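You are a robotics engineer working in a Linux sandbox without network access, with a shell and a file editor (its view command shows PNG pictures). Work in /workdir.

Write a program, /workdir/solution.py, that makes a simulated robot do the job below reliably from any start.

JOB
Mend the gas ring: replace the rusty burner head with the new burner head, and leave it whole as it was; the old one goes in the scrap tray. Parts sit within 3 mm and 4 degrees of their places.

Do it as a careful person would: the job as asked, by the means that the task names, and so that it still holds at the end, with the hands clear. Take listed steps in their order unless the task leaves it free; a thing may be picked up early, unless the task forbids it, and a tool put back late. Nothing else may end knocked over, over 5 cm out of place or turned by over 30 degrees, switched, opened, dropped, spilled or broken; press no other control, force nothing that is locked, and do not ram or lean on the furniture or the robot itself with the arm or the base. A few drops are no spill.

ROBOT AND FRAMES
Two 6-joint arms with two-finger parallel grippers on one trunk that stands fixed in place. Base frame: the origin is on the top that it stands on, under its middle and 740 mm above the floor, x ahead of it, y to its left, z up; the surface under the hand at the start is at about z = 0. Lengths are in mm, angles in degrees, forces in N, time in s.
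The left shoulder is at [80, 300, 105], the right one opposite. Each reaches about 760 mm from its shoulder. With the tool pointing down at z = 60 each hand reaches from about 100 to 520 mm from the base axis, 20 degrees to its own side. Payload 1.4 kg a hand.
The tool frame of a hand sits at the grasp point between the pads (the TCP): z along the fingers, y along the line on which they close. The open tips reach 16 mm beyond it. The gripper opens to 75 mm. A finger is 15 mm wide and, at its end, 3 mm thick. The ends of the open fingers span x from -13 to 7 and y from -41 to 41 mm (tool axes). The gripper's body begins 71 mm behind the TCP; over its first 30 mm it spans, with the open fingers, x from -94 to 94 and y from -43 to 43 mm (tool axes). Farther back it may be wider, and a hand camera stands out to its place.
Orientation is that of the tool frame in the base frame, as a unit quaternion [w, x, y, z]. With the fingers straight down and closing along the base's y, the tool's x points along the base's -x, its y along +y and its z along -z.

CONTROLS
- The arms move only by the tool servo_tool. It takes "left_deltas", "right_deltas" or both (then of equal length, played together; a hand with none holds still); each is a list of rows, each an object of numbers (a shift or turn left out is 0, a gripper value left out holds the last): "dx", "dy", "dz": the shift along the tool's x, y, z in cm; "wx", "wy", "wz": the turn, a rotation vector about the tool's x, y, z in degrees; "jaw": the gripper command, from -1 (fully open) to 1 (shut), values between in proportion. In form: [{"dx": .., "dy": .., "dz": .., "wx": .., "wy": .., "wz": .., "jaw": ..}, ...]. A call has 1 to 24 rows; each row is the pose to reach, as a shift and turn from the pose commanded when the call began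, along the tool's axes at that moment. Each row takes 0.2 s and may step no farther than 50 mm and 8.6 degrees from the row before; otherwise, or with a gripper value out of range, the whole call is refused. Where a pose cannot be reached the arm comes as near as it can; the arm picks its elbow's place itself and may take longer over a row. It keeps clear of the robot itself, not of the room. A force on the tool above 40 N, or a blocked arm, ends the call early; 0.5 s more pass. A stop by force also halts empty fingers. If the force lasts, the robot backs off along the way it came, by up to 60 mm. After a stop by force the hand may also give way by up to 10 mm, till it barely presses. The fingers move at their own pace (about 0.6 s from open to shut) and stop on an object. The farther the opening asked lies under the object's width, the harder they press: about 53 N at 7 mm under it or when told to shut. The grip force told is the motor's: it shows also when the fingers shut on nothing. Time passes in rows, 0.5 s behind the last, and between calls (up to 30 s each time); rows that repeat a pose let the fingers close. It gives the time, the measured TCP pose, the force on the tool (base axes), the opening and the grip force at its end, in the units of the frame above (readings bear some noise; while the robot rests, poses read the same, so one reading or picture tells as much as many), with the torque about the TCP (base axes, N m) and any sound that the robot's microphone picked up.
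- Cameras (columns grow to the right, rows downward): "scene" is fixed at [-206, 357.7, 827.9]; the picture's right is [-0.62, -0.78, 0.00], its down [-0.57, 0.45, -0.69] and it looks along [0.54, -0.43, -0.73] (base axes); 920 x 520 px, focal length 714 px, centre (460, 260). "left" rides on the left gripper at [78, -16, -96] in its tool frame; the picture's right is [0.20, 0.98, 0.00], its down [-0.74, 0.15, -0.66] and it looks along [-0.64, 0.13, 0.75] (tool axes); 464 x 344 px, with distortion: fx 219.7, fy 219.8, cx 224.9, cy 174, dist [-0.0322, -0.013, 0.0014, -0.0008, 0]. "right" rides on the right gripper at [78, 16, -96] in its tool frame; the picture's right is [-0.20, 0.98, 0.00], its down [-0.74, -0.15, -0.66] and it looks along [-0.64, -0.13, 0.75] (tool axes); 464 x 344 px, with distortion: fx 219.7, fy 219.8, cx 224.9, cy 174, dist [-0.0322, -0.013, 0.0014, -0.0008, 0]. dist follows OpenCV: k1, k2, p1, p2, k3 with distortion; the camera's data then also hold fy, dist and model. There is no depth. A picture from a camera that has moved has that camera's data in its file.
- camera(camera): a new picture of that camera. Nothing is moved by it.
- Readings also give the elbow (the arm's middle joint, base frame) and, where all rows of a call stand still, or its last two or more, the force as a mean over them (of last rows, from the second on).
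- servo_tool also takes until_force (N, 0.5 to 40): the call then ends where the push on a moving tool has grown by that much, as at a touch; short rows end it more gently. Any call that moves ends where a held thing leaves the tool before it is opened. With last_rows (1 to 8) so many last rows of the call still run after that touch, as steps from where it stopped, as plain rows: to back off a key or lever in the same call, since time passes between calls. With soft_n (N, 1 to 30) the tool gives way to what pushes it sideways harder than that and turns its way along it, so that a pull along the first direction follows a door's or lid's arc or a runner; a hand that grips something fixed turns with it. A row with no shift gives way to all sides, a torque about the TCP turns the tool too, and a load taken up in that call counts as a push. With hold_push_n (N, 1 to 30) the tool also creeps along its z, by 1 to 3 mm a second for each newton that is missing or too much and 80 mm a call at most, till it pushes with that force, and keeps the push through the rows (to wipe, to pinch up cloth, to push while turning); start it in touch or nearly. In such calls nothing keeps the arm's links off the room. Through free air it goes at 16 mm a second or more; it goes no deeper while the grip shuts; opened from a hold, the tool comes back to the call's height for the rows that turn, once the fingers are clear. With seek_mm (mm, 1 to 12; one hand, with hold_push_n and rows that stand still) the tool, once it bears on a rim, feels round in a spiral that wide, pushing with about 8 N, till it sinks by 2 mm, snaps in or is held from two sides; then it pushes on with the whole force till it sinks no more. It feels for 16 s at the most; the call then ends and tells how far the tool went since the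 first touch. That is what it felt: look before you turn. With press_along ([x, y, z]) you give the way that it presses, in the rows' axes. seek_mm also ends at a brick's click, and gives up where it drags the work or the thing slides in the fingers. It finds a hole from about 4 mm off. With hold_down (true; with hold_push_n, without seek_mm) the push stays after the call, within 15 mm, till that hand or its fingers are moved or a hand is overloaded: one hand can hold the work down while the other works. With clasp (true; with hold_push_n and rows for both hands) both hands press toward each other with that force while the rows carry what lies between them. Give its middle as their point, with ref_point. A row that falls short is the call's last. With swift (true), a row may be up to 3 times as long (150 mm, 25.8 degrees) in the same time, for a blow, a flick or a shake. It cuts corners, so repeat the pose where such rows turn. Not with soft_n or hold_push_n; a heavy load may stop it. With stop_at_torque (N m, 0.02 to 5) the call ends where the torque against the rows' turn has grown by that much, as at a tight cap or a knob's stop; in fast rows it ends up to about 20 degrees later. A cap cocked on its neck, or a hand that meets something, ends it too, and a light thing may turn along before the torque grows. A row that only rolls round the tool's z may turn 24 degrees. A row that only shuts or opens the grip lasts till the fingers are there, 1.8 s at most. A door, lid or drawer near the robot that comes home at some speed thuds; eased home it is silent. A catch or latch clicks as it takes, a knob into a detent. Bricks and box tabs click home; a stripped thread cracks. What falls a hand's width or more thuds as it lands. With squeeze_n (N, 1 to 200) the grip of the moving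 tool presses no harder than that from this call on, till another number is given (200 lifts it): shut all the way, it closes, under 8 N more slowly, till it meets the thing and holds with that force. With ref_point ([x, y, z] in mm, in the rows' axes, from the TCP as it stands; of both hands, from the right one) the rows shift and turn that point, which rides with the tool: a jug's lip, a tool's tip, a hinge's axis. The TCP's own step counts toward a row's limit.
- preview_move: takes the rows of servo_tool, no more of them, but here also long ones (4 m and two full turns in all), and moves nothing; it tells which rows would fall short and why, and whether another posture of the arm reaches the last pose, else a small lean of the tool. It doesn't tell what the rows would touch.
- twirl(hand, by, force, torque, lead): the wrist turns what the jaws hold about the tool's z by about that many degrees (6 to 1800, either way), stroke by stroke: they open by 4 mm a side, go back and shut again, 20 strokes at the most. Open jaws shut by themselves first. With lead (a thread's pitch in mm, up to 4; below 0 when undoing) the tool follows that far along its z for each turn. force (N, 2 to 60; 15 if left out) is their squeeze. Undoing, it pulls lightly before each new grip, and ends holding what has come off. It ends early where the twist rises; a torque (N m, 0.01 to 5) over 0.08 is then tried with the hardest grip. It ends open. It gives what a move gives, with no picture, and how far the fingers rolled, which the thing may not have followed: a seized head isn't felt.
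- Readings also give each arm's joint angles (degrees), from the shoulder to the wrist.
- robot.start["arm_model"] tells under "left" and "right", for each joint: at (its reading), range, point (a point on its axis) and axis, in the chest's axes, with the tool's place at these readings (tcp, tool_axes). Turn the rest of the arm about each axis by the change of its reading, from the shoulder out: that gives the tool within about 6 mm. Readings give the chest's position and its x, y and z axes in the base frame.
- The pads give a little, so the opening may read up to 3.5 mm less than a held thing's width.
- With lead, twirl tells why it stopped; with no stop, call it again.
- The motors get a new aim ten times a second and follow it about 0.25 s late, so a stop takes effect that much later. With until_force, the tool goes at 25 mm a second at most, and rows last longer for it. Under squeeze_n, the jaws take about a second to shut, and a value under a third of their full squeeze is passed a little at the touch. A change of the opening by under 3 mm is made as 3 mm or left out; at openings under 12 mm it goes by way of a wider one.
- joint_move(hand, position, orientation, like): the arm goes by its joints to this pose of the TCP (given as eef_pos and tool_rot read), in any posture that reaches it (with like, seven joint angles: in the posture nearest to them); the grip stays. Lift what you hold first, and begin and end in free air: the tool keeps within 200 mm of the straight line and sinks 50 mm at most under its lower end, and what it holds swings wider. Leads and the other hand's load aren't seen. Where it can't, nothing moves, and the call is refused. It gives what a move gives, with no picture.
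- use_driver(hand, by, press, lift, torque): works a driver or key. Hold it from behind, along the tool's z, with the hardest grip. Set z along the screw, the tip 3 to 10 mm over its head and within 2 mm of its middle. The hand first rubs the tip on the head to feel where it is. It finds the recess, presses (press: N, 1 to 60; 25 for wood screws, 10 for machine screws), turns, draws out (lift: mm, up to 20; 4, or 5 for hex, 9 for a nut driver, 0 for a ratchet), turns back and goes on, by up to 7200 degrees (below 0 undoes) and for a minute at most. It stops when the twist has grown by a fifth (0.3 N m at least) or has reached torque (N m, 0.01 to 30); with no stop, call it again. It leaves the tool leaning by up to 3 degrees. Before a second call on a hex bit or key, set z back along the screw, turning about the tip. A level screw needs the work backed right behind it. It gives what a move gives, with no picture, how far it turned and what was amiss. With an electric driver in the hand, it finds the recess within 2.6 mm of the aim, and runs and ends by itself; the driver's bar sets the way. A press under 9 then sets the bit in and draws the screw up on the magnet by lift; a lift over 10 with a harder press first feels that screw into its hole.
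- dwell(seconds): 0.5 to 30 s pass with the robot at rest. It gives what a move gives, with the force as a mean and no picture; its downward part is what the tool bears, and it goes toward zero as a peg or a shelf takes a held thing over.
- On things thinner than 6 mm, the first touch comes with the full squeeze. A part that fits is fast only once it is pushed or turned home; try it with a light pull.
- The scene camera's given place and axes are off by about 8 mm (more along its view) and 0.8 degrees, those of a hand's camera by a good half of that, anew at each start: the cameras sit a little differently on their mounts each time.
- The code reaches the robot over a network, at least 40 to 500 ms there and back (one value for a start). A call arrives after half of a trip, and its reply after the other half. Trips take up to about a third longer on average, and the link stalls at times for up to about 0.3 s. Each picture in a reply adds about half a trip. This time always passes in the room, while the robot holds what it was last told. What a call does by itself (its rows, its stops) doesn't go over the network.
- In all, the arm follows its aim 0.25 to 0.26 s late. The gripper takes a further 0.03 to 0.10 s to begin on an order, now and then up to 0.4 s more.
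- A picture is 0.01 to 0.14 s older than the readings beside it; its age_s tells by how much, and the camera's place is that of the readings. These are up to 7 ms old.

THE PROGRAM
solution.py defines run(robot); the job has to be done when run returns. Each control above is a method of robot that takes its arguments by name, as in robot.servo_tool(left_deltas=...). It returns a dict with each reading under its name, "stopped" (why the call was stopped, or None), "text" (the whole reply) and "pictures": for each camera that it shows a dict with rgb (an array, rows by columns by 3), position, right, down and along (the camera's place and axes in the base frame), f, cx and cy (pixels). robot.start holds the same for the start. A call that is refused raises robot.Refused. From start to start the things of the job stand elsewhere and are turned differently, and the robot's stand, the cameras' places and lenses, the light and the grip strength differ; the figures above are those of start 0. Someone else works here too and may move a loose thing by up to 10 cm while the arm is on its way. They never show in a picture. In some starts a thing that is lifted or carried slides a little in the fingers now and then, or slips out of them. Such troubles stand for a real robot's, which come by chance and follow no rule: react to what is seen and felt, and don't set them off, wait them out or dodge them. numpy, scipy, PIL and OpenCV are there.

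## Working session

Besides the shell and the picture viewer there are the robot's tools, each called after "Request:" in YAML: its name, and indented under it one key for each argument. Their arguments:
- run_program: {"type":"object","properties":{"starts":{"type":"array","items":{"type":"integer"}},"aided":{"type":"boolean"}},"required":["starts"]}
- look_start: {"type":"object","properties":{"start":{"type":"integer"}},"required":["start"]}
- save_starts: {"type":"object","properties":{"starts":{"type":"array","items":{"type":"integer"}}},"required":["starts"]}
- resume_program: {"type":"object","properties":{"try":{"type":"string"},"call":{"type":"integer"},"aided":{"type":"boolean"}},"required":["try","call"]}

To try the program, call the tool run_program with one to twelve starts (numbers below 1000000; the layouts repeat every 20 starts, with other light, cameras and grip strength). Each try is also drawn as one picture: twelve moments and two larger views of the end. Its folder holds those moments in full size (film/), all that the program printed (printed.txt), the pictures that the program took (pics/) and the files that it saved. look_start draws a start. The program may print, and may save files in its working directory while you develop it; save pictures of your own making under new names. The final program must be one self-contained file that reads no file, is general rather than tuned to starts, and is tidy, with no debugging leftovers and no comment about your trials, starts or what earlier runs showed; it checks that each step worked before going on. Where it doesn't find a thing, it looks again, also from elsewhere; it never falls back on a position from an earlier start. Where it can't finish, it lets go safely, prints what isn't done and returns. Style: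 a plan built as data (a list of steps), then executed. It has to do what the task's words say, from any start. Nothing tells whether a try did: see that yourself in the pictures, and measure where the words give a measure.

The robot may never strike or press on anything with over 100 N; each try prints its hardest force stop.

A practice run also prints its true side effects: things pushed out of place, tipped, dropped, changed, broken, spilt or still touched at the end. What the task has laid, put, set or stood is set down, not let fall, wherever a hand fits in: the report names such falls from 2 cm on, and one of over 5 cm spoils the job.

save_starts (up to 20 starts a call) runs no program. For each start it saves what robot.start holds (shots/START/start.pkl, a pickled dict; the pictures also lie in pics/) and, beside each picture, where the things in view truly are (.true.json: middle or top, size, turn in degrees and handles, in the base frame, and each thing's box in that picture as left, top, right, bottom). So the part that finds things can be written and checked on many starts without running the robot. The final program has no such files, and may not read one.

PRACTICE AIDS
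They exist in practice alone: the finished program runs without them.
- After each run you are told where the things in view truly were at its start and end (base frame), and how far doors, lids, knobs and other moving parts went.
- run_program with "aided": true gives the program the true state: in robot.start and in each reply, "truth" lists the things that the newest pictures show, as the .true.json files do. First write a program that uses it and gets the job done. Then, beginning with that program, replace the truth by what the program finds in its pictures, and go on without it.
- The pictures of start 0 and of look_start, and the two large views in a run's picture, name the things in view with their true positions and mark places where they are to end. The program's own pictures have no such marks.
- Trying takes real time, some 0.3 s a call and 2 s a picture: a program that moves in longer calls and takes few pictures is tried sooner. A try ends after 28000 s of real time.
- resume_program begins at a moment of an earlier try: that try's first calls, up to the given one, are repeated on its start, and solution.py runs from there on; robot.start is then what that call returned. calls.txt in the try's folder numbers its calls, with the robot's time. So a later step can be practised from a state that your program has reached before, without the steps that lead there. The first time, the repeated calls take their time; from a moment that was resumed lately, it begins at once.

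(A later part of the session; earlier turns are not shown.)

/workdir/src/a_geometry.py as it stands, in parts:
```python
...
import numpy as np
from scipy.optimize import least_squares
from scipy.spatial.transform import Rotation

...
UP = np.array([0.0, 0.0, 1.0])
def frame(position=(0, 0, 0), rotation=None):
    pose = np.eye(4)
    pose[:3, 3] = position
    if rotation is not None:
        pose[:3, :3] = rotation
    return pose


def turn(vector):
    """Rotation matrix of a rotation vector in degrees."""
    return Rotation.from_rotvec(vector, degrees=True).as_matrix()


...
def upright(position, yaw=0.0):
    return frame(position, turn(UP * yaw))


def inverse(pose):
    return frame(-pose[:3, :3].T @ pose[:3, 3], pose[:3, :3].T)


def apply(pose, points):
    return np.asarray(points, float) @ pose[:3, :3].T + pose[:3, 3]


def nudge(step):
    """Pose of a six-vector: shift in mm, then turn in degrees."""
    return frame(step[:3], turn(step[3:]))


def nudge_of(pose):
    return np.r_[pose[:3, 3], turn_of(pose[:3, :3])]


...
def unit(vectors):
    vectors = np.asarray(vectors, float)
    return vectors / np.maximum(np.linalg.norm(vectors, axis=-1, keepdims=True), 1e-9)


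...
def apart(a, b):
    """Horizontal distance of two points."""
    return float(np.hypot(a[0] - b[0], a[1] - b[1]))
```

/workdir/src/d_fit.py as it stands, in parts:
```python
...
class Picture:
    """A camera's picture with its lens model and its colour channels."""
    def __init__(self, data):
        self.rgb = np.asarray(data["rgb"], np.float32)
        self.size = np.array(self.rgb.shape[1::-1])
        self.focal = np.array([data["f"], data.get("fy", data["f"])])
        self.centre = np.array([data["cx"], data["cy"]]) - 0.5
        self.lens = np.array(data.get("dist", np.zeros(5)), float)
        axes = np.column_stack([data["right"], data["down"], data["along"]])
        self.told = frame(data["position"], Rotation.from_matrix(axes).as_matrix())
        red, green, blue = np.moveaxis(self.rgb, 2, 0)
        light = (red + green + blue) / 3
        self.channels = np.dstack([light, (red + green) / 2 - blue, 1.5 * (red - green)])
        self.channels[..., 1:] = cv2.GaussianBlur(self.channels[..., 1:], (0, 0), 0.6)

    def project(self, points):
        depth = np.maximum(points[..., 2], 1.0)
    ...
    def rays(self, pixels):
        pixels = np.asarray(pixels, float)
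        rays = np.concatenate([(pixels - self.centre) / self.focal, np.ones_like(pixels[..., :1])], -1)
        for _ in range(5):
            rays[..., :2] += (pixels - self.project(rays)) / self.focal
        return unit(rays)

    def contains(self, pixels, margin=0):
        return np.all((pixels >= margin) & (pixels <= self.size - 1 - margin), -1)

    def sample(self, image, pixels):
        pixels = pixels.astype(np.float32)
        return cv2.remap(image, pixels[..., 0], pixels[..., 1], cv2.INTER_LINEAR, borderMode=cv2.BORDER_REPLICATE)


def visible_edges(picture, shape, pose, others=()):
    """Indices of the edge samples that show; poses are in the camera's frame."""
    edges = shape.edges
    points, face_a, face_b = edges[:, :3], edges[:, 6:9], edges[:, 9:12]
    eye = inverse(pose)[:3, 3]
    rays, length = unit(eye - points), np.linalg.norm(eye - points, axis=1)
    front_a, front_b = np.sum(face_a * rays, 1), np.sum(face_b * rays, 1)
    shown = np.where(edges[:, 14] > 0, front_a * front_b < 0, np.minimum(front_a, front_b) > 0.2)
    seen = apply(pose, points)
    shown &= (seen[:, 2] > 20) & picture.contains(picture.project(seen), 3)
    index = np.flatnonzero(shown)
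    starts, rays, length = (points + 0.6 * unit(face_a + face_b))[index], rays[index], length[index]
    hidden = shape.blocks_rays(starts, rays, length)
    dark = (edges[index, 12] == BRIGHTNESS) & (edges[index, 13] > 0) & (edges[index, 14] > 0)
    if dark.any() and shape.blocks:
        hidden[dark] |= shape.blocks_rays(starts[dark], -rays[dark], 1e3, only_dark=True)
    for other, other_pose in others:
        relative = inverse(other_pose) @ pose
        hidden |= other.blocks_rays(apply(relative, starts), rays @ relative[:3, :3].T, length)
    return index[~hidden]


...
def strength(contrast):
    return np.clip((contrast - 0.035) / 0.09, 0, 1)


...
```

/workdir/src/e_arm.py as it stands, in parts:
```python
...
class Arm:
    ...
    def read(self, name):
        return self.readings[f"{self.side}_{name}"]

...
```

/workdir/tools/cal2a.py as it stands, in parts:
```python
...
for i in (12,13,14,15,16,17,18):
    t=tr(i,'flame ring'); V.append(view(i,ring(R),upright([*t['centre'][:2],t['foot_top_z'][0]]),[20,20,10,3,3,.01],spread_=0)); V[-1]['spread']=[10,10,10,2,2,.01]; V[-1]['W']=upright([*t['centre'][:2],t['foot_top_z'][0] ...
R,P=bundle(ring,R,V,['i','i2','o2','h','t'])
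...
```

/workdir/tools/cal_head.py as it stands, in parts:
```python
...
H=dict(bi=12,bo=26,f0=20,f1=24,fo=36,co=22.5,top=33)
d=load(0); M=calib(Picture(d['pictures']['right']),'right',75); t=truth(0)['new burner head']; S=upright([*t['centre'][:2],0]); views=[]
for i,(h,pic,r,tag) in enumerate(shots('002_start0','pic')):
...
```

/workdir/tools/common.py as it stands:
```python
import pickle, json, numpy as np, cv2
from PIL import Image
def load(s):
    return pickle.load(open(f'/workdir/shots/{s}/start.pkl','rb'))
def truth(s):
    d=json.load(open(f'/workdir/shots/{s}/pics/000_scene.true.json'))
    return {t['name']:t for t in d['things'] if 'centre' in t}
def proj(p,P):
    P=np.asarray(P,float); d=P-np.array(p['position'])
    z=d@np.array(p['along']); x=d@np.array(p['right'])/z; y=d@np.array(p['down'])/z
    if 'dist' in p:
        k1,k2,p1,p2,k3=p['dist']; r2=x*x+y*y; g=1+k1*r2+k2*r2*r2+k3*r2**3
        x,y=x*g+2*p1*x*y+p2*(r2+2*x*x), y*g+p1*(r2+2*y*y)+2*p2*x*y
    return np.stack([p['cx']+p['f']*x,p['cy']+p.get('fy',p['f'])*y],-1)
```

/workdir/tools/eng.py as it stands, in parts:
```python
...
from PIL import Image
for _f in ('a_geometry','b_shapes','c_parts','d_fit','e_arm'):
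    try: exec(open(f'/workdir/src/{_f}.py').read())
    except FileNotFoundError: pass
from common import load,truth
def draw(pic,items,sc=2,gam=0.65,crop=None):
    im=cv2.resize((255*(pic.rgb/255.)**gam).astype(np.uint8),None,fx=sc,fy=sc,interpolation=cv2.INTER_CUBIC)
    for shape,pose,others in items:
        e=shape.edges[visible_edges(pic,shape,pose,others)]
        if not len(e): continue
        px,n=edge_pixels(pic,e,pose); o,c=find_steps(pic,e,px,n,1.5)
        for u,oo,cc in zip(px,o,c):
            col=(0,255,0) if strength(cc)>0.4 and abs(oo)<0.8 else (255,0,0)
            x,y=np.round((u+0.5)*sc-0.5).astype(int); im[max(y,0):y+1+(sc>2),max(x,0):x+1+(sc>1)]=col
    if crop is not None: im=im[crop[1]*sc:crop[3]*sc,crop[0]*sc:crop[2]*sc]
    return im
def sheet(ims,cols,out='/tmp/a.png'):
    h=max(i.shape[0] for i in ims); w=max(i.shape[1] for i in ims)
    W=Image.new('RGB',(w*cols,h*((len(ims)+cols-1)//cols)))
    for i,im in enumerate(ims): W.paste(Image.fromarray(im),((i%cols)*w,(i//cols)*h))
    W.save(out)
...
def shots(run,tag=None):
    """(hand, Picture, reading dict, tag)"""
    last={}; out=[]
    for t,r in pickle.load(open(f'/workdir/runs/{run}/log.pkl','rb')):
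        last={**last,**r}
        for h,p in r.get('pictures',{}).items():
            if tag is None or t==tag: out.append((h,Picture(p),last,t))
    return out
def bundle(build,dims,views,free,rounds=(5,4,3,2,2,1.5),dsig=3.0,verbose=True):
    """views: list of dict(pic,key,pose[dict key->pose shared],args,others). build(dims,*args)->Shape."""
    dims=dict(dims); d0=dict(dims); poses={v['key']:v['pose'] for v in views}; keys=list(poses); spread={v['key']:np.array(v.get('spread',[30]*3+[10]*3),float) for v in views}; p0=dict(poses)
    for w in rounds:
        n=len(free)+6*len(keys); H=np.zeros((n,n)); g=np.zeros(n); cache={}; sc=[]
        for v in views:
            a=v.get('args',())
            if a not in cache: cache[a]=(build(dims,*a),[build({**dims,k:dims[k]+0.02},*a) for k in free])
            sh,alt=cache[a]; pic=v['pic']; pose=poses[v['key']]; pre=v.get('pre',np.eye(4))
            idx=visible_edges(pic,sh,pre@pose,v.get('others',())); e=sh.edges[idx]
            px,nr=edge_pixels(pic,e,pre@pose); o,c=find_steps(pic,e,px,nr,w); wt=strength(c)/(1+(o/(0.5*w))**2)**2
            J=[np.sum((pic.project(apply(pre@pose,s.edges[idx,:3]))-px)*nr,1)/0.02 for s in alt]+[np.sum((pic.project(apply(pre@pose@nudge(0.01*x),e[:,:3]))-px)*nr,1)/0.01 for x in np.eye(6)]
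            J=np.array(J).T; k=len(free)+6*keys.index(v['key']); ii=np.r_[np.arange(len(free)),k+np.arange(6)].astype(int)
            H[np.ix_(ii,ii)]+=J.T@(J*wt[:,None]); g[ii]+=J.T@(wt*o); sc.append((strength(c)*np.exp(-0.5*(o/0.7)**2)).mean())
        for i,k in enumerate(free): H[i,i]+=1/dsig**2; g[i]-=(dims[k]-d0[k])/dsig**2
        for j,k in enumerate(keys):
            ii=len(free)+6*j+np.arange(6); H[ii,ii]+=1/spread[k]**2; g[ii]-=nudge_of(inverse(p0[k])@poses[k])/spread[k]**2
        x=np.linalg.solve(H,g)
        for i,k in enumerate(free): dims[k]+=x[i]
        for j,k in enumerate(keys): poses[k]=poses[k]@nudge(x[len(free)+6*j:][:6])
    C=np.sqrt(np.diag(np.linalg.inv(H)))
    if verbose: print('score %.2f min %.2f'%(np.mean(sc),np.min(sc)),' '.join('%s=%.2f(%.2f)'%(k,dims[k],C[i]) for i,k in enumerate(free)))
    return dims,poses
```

View /tmp/a.png

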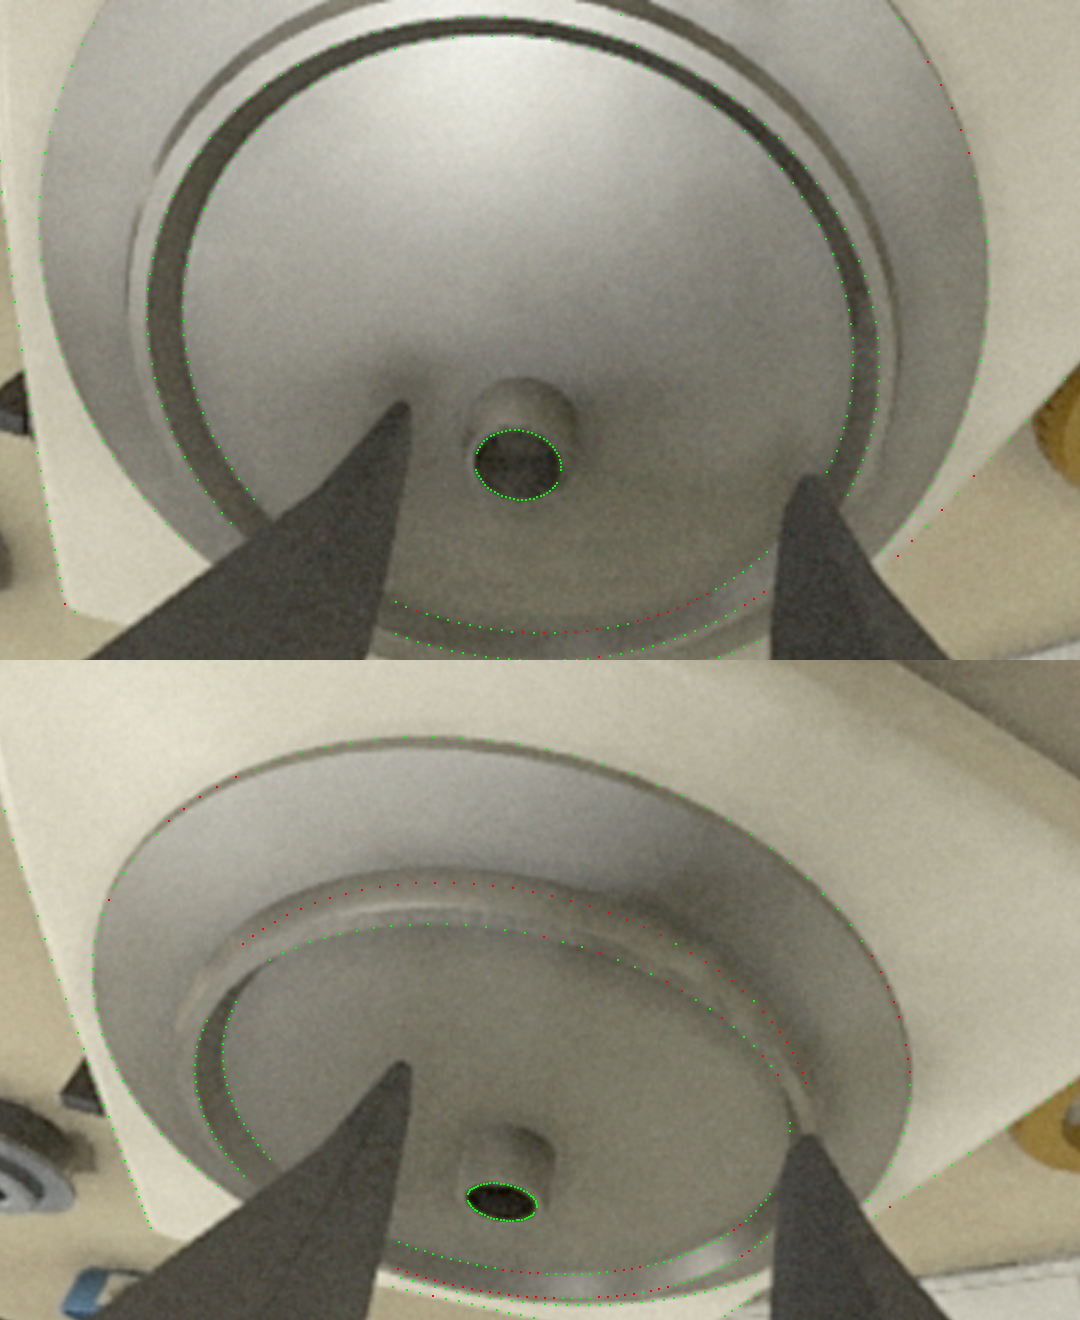

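View /tmp/b.png

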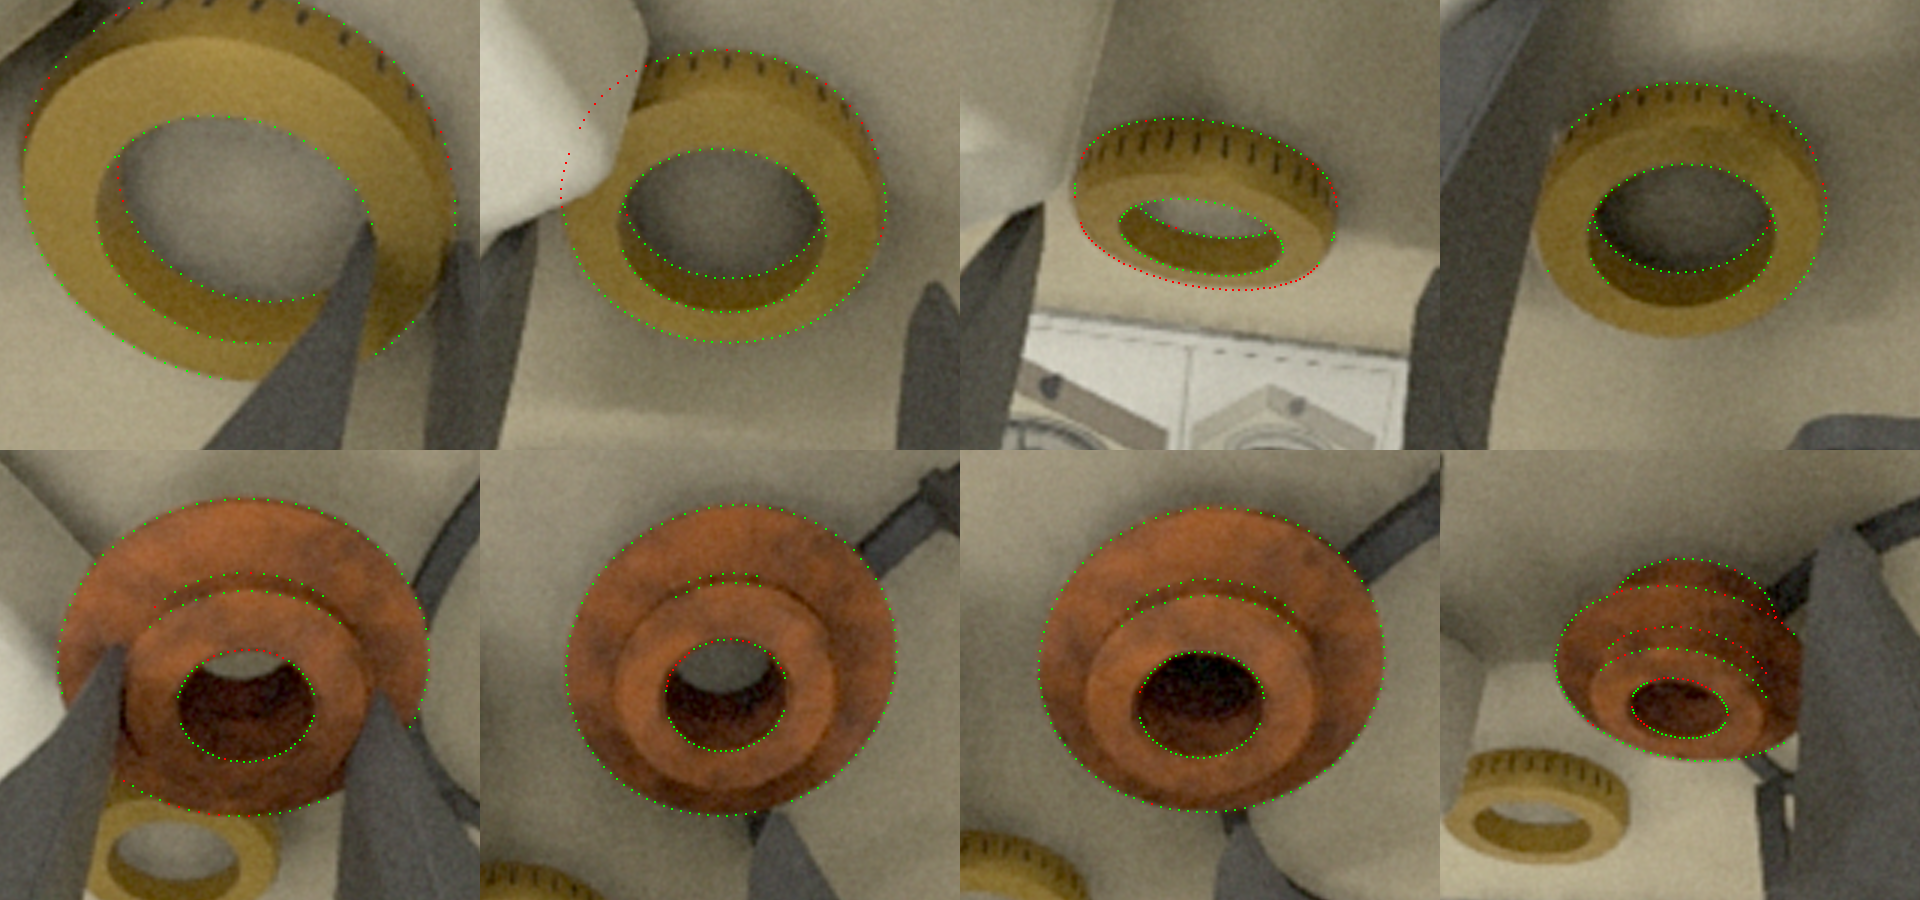

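```bash
cd /workdir
cd tools && python - <<'E'
from eng import *
np.set_printoptions(precision=2,suppress=True,linewidth=170)
def chroma(c): 
    l=c.mean(-1); return np.stack([l,((c[...,0]+c[...,1])/2-c[...,2])/l,(c[...,0]-c[...,1])/l],-1)
rows={}
for s in range(20):
    d=load(s); t=truth(s); p=Picture(d['pictures']['scene']); c=inverse(p.told)
    def at(P): 
        px=p.project(apply(c,P)); px=px[p.contains(px)]; return np.median(chroma(p.sample(p.rgb,px[None])[0]),0)
    a=np.linspace(0,6.28,40); circ=np.c_[np.cos(a),np.sin(a),0*a]
    g=np.stack([*np.meshgrid(np.arange(50,500,20.),np.arange(-450,500,20.)),],-1).reshape(-1,2); g=np.c_[g,0*g[:,0]]
    rows.setdefault('table',[]).append(at(g))
    rows.setdefault('tray',[]).append(at(circ*30+t['scrap tray']['centre']))
    rows.setdefault('head',[]).append(at(circ*20+t['new burner head']['centre']+UP*10))
    rows.setdefault('ring',[]).append(at(circ*31+t['flame ring']['centre']+UP*5))
    r=Picture(d['pictures']['right']); rows.setdefault('rtable',[]).append(np.median(chroma(r.rgb[:130].reshape(-1,3)),0))
for k,v in rows.items(): print(k); print(np.array(v).T)
ims=[]
for s in (1,5,6,8,10,11,14,16):
    im=np.ascontiguousarray(Picture(load(s)['pictures']['right']).rgb.astype(np.uint8)); cv2.putText(im,str(s),(3,15),0,0.5,(255,255,0),1); ims.append(im)
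sheet(ims,4)
E
```

```text
table
[[144.61 116.08 132.4  113.85 130.37 125.47 128.51 118.92 128.34 163.7  117.19 109.06 115.04 121.89 146.55 131.49 121.7  105.99 124.83 115.14]
 [  0.23   0.37   0.27   0.33   0.32   0.28   0.28   0.23   0.31   0.26   0.26   0.29   0.23   0.35   0.26   0.27   0.32   0.26   0.19   0.25]
 [  0.05   0.17   0.08   0.14   0.13   0.07   0.1    0.07   0.1    0.09   0.07   0.13   0.05   0.15   0.09   0.1    0.16   0.06   0.02   0.1 ]]
tray
[[107.67  64.55  93.63  90.3  108.92  80.18  95.43  84.11  52.52 106.24  88.08  72.3  180.92  72.67  94.51  80.94  83.97  77.66  75.64 100.97]
 [ -0.6   -0.45  -0.45  -0.48  -0.48  -0.48  -0.51  -0.61   0.03  -0.49  -0.56  -0.54  -0.03   0.11  -0.48  -0.58  -0.51  -0.6   -0.66  -0.54]
 [ -0.38  -0.32  -0.3   -0.33  -0.33  -0.33  -0.33  -0.37  -0.05  -0.31  -0.37  -0.33  -0.04   0.05  -0.31  -0.36  -0.32  -0.4   -0.43  -0.32]]
head
[[125.98  96.13  76.5   93.15 171.59  92.44 106.    86.08  67.48 145.59 104.21  94.69  87.7  117.43 103.81 119.56 104.15  39.76  78.25  87.71]
 [ -0.05   0.12   0.02   0.07   0.09   0.     0.02  -0.03   0.07   0.13  -0.03  -0.01  -0.05   0.2    0.02  -0.02   0.04  -0.04  -0.07  -0.  ]
 [ -0.05   0.07  -0.02   0.03   0.04  -0.03  -0.01  -0.03  -0.     0.03  -0.03   0.02  -0.05   0.1   -0.01  -0.01   0.05  -0.06  -0.07   0.  ]]
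ring
[[ 88.62  61.29  90.48  52.91  62.19  74.34  55.35  57.83  85.34  60.79  56.21  61.33  47.81  55.18 134.65  40.29  56.34  47.6   59.24  56.27]
 [  0.78   0.45   0.85   0.49   0.76   0.59   0.47   0.32   0.8    0.27   0.84   0.84   0.59   0.26   0.78   0.43   0.73   0.82   0.42   0.74]
 [  0.3    0.26   0.35   0.28   0.36   0.24   0.25   0.16   0.34   0.15   0.35   0.39   0.26   0.13   0.3    0.26   0.38   0.31   0.12   0.34]]
rtable
[[143.33 123.   118.   132.   135.   122.   135.33 141.67 138.33 108.67 106.67 132.67 131.67 137.33 146.67 119.67 125.33 109.33 130.   128.67]
 [  0.2    0.31   0.34   0.27   0.31   0.31   0.3    0.16   0.36   0.25   0.28   0.19    nan   0.33   0.23   0.32   0.36    nan   0.21   0.26]
 [  0.04   0.11   0.13   0.09   0.11   0.13   0.13   0.01   0.16   0.07   0.1    0.02    nan   0.14   0.07   0.16   0.19    nan   0.03   0.09]]<stdin>:4: RuntimeWarning: invalid value encountered in divide
```

View /tmp/a.png

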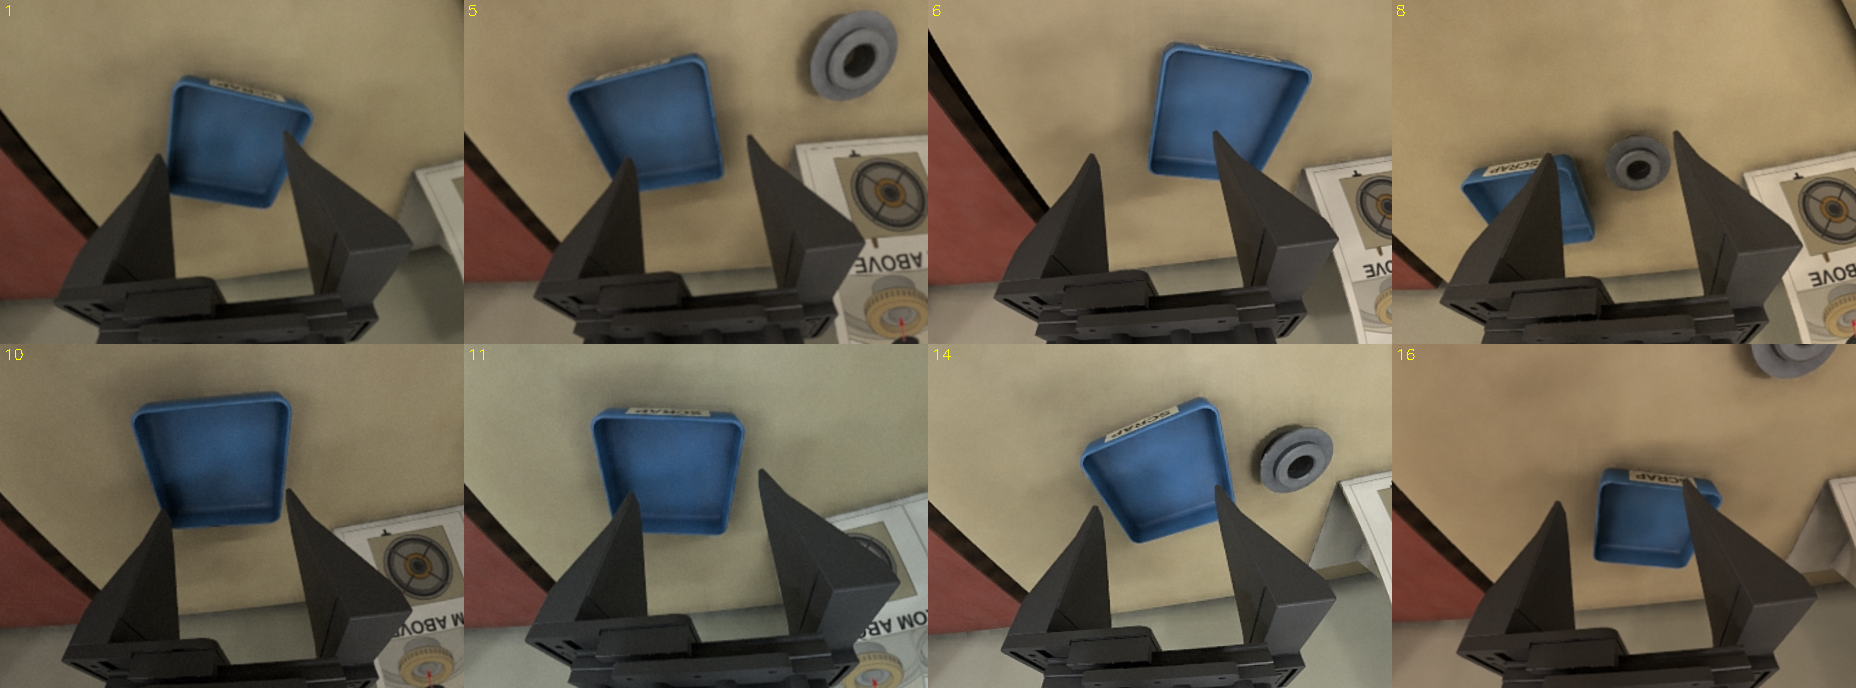

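```bash
cd /workdir && mkdir -p old && cp -r src old/src1 && python - <<'E'
import re
p='src/a_geometry.py'; s=open(p).read()
s=s.replace("from scipy.optimize import least_squares\n","")
s+='''

def grid(xs, ys, z=0.0):
    x, y = np.meshgrid(xs, ys, indexing="ij")
    return np.c_[x.ravel(), y.ravel(), np.full(x.size, z)]


def circle(radius, count, z=0.0):
    angle = np.arange(count) * 2 * np.pi / count
    return np.c_[radius * np.cos(angle), radius * np.sin(angle), np.full(count, z)]
'''
s=s.replace('''    return float(np.hypot(a[0] - b[0], a[1] - b[1]))

''','''    return float(np.hypot(a[0] - b[0], a[1] - b[1]))
''') if False else s
open(p,'w').write(re.sub(r'\n{4,}','\n\n\n',s))
E
cat > src/b_shapes.py <<'E'


# ---------------------------------------------------------------- shapes

# Colour channels as weights of red, green and blue; the last two are blind to the tan of a table.
BRIGHTNESS, WARMTH, GOLDNESS, REDNESS = range(4)
CHANNELS = np.array([[1 / 3, 1 / 3, 1 / 3], [0.5, 0.5, -1], [0.44, 0.48, -1.23], [1.32, -1.44, 0]], np.float32)
# How an edge shows: (channel, sign of the step going outward; 0 for either sign).
DARK, PALE, ANY = (BRIGHTNESS, 1), (BRIGHTNESS, -1), (BRIGHTNESS, 0)
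BLUISH, BRASS, RUST = (WARMTH, 1), (GOLDNESS, -1), (REDNESS, -1)
EDGE = np.dtype([("point", float, 3), ("tangent", float, 3), ("faces", float, (2, 3)),
                 ("channel", int), ("sign", int), ("outline", bool)])


class Shape:
    """A rigid thing: sample points on its edges, and the solids that hide what lies behind."""

    def __init__(self):
        self.edges = np.zeros(0, EDGE)
        self.lathes, self.blocks = [], []

    def _edge(self, points, tangents, faces, look, outline):
        edges = np.zeros(len(points), EDGE)
        edges["point"], edges["tangent"], edges["outline"] = points, tangents, outline
        edges["faces"][:, 0], edges["faces"][:, 1] = faces
        edges["channel"], edges["sign"] = look
        self.edges = np.concatenate([self.edges, edges])

    def lathe(self, profile, outlines=None, creases=None):
        """Add a solid of revolution; its (r, z) corners run counter-clockwise.

        Outlines count only where they bound the solid in the picture, creases only inside it.
        """
        profile = np.array(profile, float)
        low, high, reach = profile[:, 1].min(), profile[:, 1].max(), profile[:, 0].max()
        inside = np.zeros((int(4 * (high - low)) + 2, int(4 * reach) + 2), np.uint8)
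        cv2.fillPoly(inside, [np.round(4 * (profile - [0, low])).astype(np.int32)], 1)
        self.lathes.append((inside.astype(bool), low, high, reach, DARK in (outlines or {}).values()))
        sides = unit(np.roll(profile, -1, 0) - profile)
        for outline, looks in ((True, outlines or {}), (False, creases or {})):
            for index, look in looks.items():
                radius, height = profile[index]
                radial = circle(1, 40 if radius < 15 else 64 if radius < 30 else 96 if radius < 60 else 144)
                faces = [radial * dz - UP * dr for dr, dz in (sides[index - 1], sides[index])]
                self._edge(radial * radius + UP * height, np.cross(UP, radial), faces, look, outline)
        return self

    def block(self, first, second, look=None, counts=(0, 0, 0), trim=0.0):
        """Add the convex solid between two quadrilaterals.

        counts: samples on each side of the first, of the second, and between them; trim: rounded corners.
        """
        corners = np.array([*first, *second], float)
        quads = [(0, 1, 2, 3), (4, 5, 6, 7)] + [(i, (i + 1) % 4, (i + 1) % 4 + 4, i + 4) for i in range(4)]
        middles = np.array([corners[list(q)].mean(0) for q in quads])
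        normals = unit([np.cross(corners[c] - corners[a], corners[d] - corners[b]) for a, b, c, d in quads])
        normals *= np.sign(np.sum(normals * (middles - corners.mean(0)), 1))[:, None]
        self.blocks.append((normals, np.sum(normals * middles, 1), look == DARK))
        for i in range(4):
            j = (i + 1) % 4
            lines = ((i, j, 0, i + 2), (i + 4, j + 4, 1, i + 2), (i, i + 4, i + 2, (i - 1) % 4 + 2))
            for count, (a, b, *faces) in zip(counts, lines):
                if count:
                    along = unit(corners[b] - corners[a])
                    points = np.linspace(corners[a] + trim * along, corners[b] - trim * along, 2 * count + 1)[1::2]
                    self._edge(points, along, normals[faces], look, True)
        return self

    def blocks_rays(self, starts, rays, length, only_dark=False):
        """Which rays meet the thing (or only its dark solids) within that length."""
        hit = np.zeros(len(starts), bool)
        for normals, offsets, dark in self.blocks:
            if only_dark and not dark:
                continue
            room, rate = offsets - starts @ normals.T, rays @ normals.T
            when = room / np.where(np.abs(rate) < 1e-9, 1e-9, rate)
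            enter = np.where(rate < 0, when, 0).max(1).clip(0)
            hit |= enter < np.minimum(np.where(rate >= 0, when, np.inf).min(1), length)
        for inside, low, high, reach, dark in self.lathes:
            if only_dark and not dark:
                continue
            rise = np.where(np.abs(rays[:, 2]) < 1e-3, 1e-3, rays[:, 2])
            ends = np.sort((np.array([low, high]) - starts[:, 2:]) / rise[:, None], 1)
            ends = np.clip(ends, 0, np.broadcast_to(length, len(starts))[:, None])
            steps = ends[:, :1] + (ends[:, 1:] - ends[:, :1]) * np.linspace(0.01, 0.99, 30)
            path = starts[:, None] + steps[..., None] * rays[:, None]
            row = np.round(4 * (path[..., 2] - low)).astype(int).clip(0, inside.shape[0] - 1)
            column = np.round(4 * np.hypot(path[..., 0], path[..., 1]).clip(0, reach + 1)).astype(int)
            met = inside[row, column.clip(0, inside.shape[1] - 1)] & (column < inside.shape[1])
            hit |= met.any(1) & (ends[:, 1] > ends[:, 0])
        return hit


def rectangle(x0, x1, y0, y1, z):
    return np.array([[x0, y0, z], [x1, y0, z], [x1, y1, z], [x0, y1, z]], float)


def joined(members):
    """One shape out of (shape, height) pairs on a common axis."""
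    whole = Shape()
    for shape, height in members:
        edges = shape.edges.copy()
        edges["point"] += UP * height
        whole.edges = np.concatenate([whole.edges, edges])
        whole.blocks += [(normals, offsets + normals[:, 2] * height, dark) for normals, offsets, dark in shape.blocks]
        whole.lathes += [(inside, low + height, high + height, *rest) for inside, low, high, *rest in shape.lathes]
    return whole
E
cat > src/c_parts.py <<'E'


# ---------------------------------------------------------------- how the things are made
# Each has its origin on its axis, at the height of its underside.

def make_support():
    shape = Shape().lathe([(80, 0), (90, 0), (90, 7), (80, 7)], {1: DARK, 2: DARK})
    for angle in (45, 135, 225, 315):
        spin = turn(UP * angle).T
        inner, outer = ([(r, -2.2, 49), (r, 2.2, 49), (r, 2.2, 62), (r, -2.2, 62)] @ spin for r in (31.4, 94.9))
        shape.block(inner, outer, DARK, (3, 3, 18))
        foot, top = (rectangle(83.8, 94.9, -2.2, 2.2, z) @ spin for z in (7, 49))
        shape.block(foot, top, DARK, (0, 0, 12))
    return shape


def make_stove():
    shape = Shape().block(*(rectangle(-120, 120, -109.6, 109.6, z) for z in (6, 57.3)), PALE, (0, 40, 0), 8)
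    drip_tray = [(0, 58), (100, 58), (100, 62), (79, 62), (77, 70), (75.6, 70), (72.8, 62), (0, 62)]
    shape.lathe(drip_tray, {1: ANY, 2: ANY}, {5: ANY, 6: ANY})
    return shape.lathe([(8.9, 62), (11.5, 62), (11.5, 78), (8.9, 78)], {3: ANY}, {3: ANY})


def make_head(look):
    profile = [(12.9, 0), (25, 0), (25, 22.5), (36, 22.5), (36, 24.8), (24, 24.8), (24, 33), (12.9, 33)]
    return Shape().lathe(profile, {1: look, 3: look, 4: look, 7: ANY}, {5: ANY, 6: ANY, 7: ANY})


def make_ring():
    profile = [(26.2, 0), (40, 0), (40, 8), (37.1, 15), (25, 15)]
    return Shape().lathe(profile, dict.fromkeys(range(5), BRASS), {4: ANY})


def make_cap():
    return Shape().lathe([(0, 0), (11, 0), (11, 7), (19, 7), (19, 19), (0, 22)], {3: DARK, 4: DARK})


def make_tray():
    return Shape().block(*(rectangle(-65, 65, -65, 65, z) for z in (0, 32)), BLUISH, (24, 24, 0), 12)


def make_leaflet():
    """A board that leans back along +y, with its origin in the middle of its foot."""
    front = np.array([[-210, 0, 0], [210, 0, 0], [210, 130, 265], [-210, 130, 265]], float)
    return Shape().block(front, front + [0, 3, -1], PALE, (40, 0, 0))


def make_fingers(gap):
    """The fingertips as the hand's camera sees them, in the tool's frame."""
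    def section(side, z, thickness, back_z):
        front, back = (side * (gap / 2 - 0.28 + 0.048 * (16 - v)) for v in (z, back_z))
        x, out = -3.8 - 0.887 * (16 - back_z), side * thickness
        return [(x, back, back_z), (6, front, z), (6, front + out, z), (x, back + out, back_z)]

    shape = Shape()
    for side in (-1, 1):
        knee = section(side, -10.7, 6.58, -10.7)
        shape.block(section(side, 16, 3.04, 14.5), knee, DARK, (3, 0, 10))
        shape.block(knee, section(side, -28.8, 13.2, -28.8), DARK, (0, 0, 18))
    return shape


def finger_sections(gap, side):
    """Cross-sections of a hull round one finger, from its tip to its root."""
    inner = side * (gap / 2 - 1.2)
    return [rectangle(-5 - 0.887 * (16 - z), 7, inner, inner + side * thickness, z)
            for z, thickness in ((17, 5), (-10, 10), (-66, 38))]


def make_hand(gap):
    """A hull round the fingers and the gripper's body, for what they hide."""
    shape = Shape().block(rectangle(-60, 22, -90, 90, -62), rectangle(-60, 22, -90, 90, -100))
    for side in (-1, 1):
        tip, knee, root = finger_sections(gap, side)
        shape.block(tip, knee).block(knee, root)
    return shape
E
python - <<'E'
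s=open('/workdir/src/d_fit.py').read()
head=s[:s.index('def visible_edges')]
head=head.replace('''        red, green, blue = np.moveaxis(self.rgb, 2, 0)
        light = (red + green + blue) / 3
        self.channels = np.dstack([light, (red + green) / 2 - blue, 1.5 * (red - green)])
''','''        self.channels = self.rgb @ CHANNELS.T
''').replace('''(0, 0), 0.6)
''','''(0, 0), 0.6)
        self._slopes = {}
''')
head=head.rstrip()+'''

    def slopes(self, blur):
        """Gradients of the channels at about that scale, as shares of the brightness."""
        blur = 1.3 * 1.5 ** max(0, round(np.log(blur / 1.3) / np.log(1.5)))
        if blur not in self._slopes:
            soft = cv2.GaussianBlur(self.channels, (0, 0), blur)
            self._slopes[blur] = blur * np.stack(np.gradient(soft, axis=(1, 0)), -1) / (soft[..., :1, None] + 25)
        return self._slopes[blur]


'''
rest='''def hidden_by(others, points):
    """Which points lie behind any of the (shape, pose) pairs; all in the camera's frame."""
    hidden = np.zeros(len(points), bool)
    for shape, pose in others:
        back = inverse(pose)
        hidden |= shape.blocks_rays(apply(back, points), unit(-points) @ back[:3, :3].T, np.linalg.norm(points, axis=1))
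    return hidden


def visible_edges(picture, shape, pose, others=()):
    """The edge samples that show; poses are in the camera's frame."""
    edges, eye = shape.edges, inverse(pose)[:3, 3]
    facing = np.sum(edges["faces"] * unit(eye - edges["point"])[:, None], 2)
    seen = apply(pose, edges["point"])
    shown = np.where(edges["outline"], facing.prod(1) < 0, facing.min(1) > 0.2)
    edges = edges[shown & (seen[:, 2] > 20) & picture.contains(picture.project(seen), 3)]
    starts = edges["point"] + 0.6 * unit(edges["faces"].sum(1))
    hidden = hidden_by([(shape, pose), *others], apply(pose, starts))
    dark = (edges["channel"] == BRIGHTNESS) & (edges["sign"] > 0)
    if dark.any() and shape.blocks:
        hidden[dark] |= shape.blocks_rays(starts[dark], unit(starts[dark] - eye), 1e3, only_dark=True)
    return edges[~hidden]


def edge_pixels(picture, edges, pose):
    """Where edge samples lie in the picture, and their outward normals there."""
    pixels, ahead, outside = (picture.project(apply(pose, edges["point"] + 0.2 * way))
                              for way in (0, edges["tangent"], edges["faces"].sum(1)))
    normals = unit(ahead - pixels)[:, ::-1] * [1, -1]
    return pixels, normals * np.where(np.sum(normals * (outside - pixels), 1) < 0, -1, 1)[:, None]


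def find_steps(picture, edges, pixels, normals, window):
    """Offset (px, along the normal) of the best colour step near each sample, and how clear it is (0 to 1)."""
    offsets = np.arange(-window - 1.5, window + 1.6, 0.5)
    lines = pixels[:, None] + offsets[:, None] * normals[:, None]
    across = (normals[:, ::-1] * [1, -1])[:, None]
    profiles = sum(picture.sample(picture.channels, lines + side * across) for side in (-1, 0, 1)) / 3
    rows, sign = np.arange(len(edges)), edges["sign"][:, None]
    values = profiles[rows, :, edges["channel"]]
    slope = (values[:, 4:] + values[:, 3:-1] - values[:, 1:-3] - values[:, :-4]) / 2
    slope = np.where(sign == 0, np.abs(slope), slope * sign)
    contrast = (slope / (profiles[:, 2:-2, 0] + 25))[:, 1:-1]
    before, here, after = slope[:, :-2], slope[:, 1:-1], slope[:, 2:]
    offsets = offsets[3:-3]
    merit = np.sqrt(contrast.clip(0, 0.5)) * np.exp(-0.5 * (offsets / (0.8 * window)) ** 2)
    merit *= (here >= before) & (here > after)
    best = merit.argmax(1)
    a, b, c = before[rows, best], here[rows, best], after[rows, best]
    fine = 0.25 * (c - a) / np.maximum(2 * b - a - c, 1e-3)
    clear = np.clip((contrast[rows, best] - 0.035) / 0.09, 0, 1) * (merit[rows, best] > 0)
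    return offsets[best] + fine.clip(-0.3, 0.3), clear


@dataclass
class Fit:
    pose: np.ndarray     # of the thing, in the camera's frame
    score: float         # share of the expected edge that is there
    count: int           # number of edge samples in view
    weight: np.ndarray   # information matrix of the pose, in the thing's axes

    def merit(self):
        return self.score * self.count ** 0.3


def refine(picture, shape, pose, spread, others=(), windows=(5, 4, 3, 2, 2, 1.5), prior=None):
    """Fit a shape's pose; spread is how far (mm, degrees, in its axes) it may lie from the prior."""
    prior = pose if prior is None else prior
    stiffness = np.diag(1 / np.asarray(spread, float) ** 2)
    probes = [nudge(0.01 * axis) for axis in np.eye(6)]
    for number, window in enumerate(windows):
        if number % 3 == 0:
            edges = visible_edges(picture, shape, pose, others)
            if len(edges) < 12:
                return Fit(pose, 0.0, len(edges), np.zeros((6, 6)))
        pixels, normals = edge_pixels(picture, edges, pose)
        offsets, clear = find_steps(picture, edges, pixels, normals, window)
        slopes = np.column_stack([
            np.sum((picture.project(apply(pose @ probe, edges["point"])) - pixels) * normals, 1) / 0.01
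            for probe in probes])
        astray, step = nudge_of(inverse(prior) @ pose), np.zeros(6)
        for scale in (0.6, 0.4, 0.3, 0.3):
            weights = clear / (1 + ((offsets - slopes @ step) / (scale * window)) ** 2) ** 2
            weight = slopes.T @ (slopes * weights[:, None])
            step = np.linalg.solve(weight + stiffness, slopes.T @ (weights * offsets) - stiffness @ astray)
        pose = pose @ nudge(step)
    agree = clear * np.exp(-0.5 * ((offsets - slopes @ step) / 0.7) ** 2)
    return Fit(pose, float(agree.mean()), len(edges), weight)


def scan(picture, shape, pose, reach, step, others=()):
    """Shift a shape in its own plane by up to reach; returns the best two (merit, pose)."""
    edges = visible_edges(picture, shape, pose, others)
    if len(edges) < 20:
        return []
    share, edges = len(edges) ** 0.3, edges[::len(edges) // 130 + 1]
    pixel = np.linalg.norm(apply(pose, edges["point"].mean(0))) / picture.focal[0]
    step = max(step, 1.2 * pixel)
    span = np.arange(-(reach // step), reach // step + 1) * step
    shifts = grid(span, span)
    pixels = np.round(picture.project(apply(pose, edges["point"][:, None] + shifts))).astype(int)
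    column, row = np.moveaxis(pixels.clip(0, picture.size - 1), 2, 0)
    slopes = picture.slopes(0.6 * step / pixel)[row, column, edges["channel"][:, None]]
    slope, sign = np.sum(slopes * edge_pixels(picture, edges, pose)[1][:, None], -1), edges["sign"][:, None]
    slope = np.where(sign == 0, 0.5 * np.abs(slope), slope * sign)
    merit = (slope.clip(-0.03, 0.07) * picture.contains(pixels)).mean(0) * share
    best = merit.argmax()
    second = np.where(np.abs(shifts - shifts[best]).max(1) > 3 * step, merit, -1).argmax()
    return [(merit[i], pose @ frame(shifts[i])) for i in (best, second)]


def hunt(picture, shape, poses, reach, spread, others=(), keep=3):
    """Best fit of a shape that lies within reach (mm, in its own plane) of one of these poses."""
    step = np.clip(np.abs(shape.edges["point"][:, :2]).max() / 14, 1, 4.5)
    found = sorted((hit for pose in poses for hit in scan(picture, shape, pose, reach, step, others)),
                   key=lambda hit: -hit[0])
    fits = [refine(picture, shape, pose, spread, others) for _, pose in found[:keep]]
    if not fits:
        return Fit(np.eye(4), 0.0, 0, np.zeros((6, 6)))
    return refine(picture, shape, max(fits, key=Fit.merit).pose, spread, others, (3, 2, 1.5, 1.5))
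'''
open('/workdir/src/d_fit.py','w').write(head+rest)
s=open('/workdir/tools/eng.py').read()
s=s.replace("e=shape.edges[visible_edges(pic,shape,pose,others)]","e=visible_edges(pic,shape,pose,others)").replace("strength(cc)>0.4","cc>0.4")
s=s.replace("for _f in ('a_geometry','b_shapes','c_parts','d_fit','e_arm'):\n    try: exec(open(f'/workdir/src/{_f}.py').read())\n    except FileNotFoundError: pass","for _f in sorted(glob.glob('/workdir/src/*.py')): exec(compile(open(_f).read(),_f,'exec'))")
s=s.replace("""idx=visible_edges(pic,sh,pre@pose,v.get('others',())); e=sh.edges[idx]""","""e=visible_edges(pic,sh,pre@pose,v.get('others',())); tab={x.tobytes():i for i,x in enumerate(sh.edges)}; idx=[tab[x.tobytes()] for x in e]""")
s=s.replace("strength(c)","c").replace("s.edges[idx,:3]","s.edges['point'][idx]").replace("e[:,:3]","e['point']")
open('/workdir/tools/eng.py','w').write(s)
E
cd tools && cat > cal3.py <<'E'
from eng import *
np.set_printoptions(precision=1,suppress=True,linewidth=170)
def leaf(d):
    front = np.array([[-d['w'], 0, d['z0']], [d['w'], 0, d['z0']], [d['w'], d['b'], d['h']], [-d['w'], d['b'], d['h']]], float)
    return Shape().block(front, front + [0, 3, -1], PALE, (40, 0, 0))
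D=dict(w=210,b=130,h=265,z0=0)
V=[]
for s in (0,2,5,7,8,9,11,12,13,6):
    p=Picture(load(s)['pictures']['scene']); t=truth(s)['leaflet']; W=upright([*t['centre'][:2],0],t['yaw'])@frame([0,-96,0])
    f=hunt(p,leaf(D),[inverse(p.told)@W],25,[20,20,10,1,1,2]); V.append(dict(pic=p,key=s,pose=f.pose,spread=[10,10,8,.7,.7,1],W=W))
D,P=bundle(leaf,D,V,['b','h'],rounds=(8,8,6,6,5,4,3,2,2),dsig=30)
for v in V: print(v['key'],nudge_of(inverse(v['W'])@v['pic'].told@P[v['key']]))
sheet([draw(v['pic'],[(leaf(D),P[v['key']],())],1) for v in V[:4]],2)
E
python cal3.py
```

```text
score 0.81 min 0.63 b=131.12(13.41) h=264.45(26.88)
0 [-0.5 -7.1  0.4 -2.3 -1.5 -2.1]
2 [ 10.6  11.1 -12.4  -2.   -1.3  -1. ]
5 [-0.3 -9.8  0.6 -1.5 -1.7  0.7]
7 [23.3  4.6  0.2 -2.6 -2.2 -1.9]
8 [ 2.5 -6.3  0.8 -2.1 -2.1 -1.3]
9 [-16.3 -19.9   0.9  -2.2  -1.   -0.4]
11 [-0.2 -2.9 -0.5 -2.5  2.1  0.6]
12 [15.2  7.7  0.4 -2.1  1.6  0.9]
13 [ -3.3 -22.7  -0.3  -3.8   1.5   1.9]
6 [-10.9  -7.1   0.7  -2.6   1.9   0.7]
```

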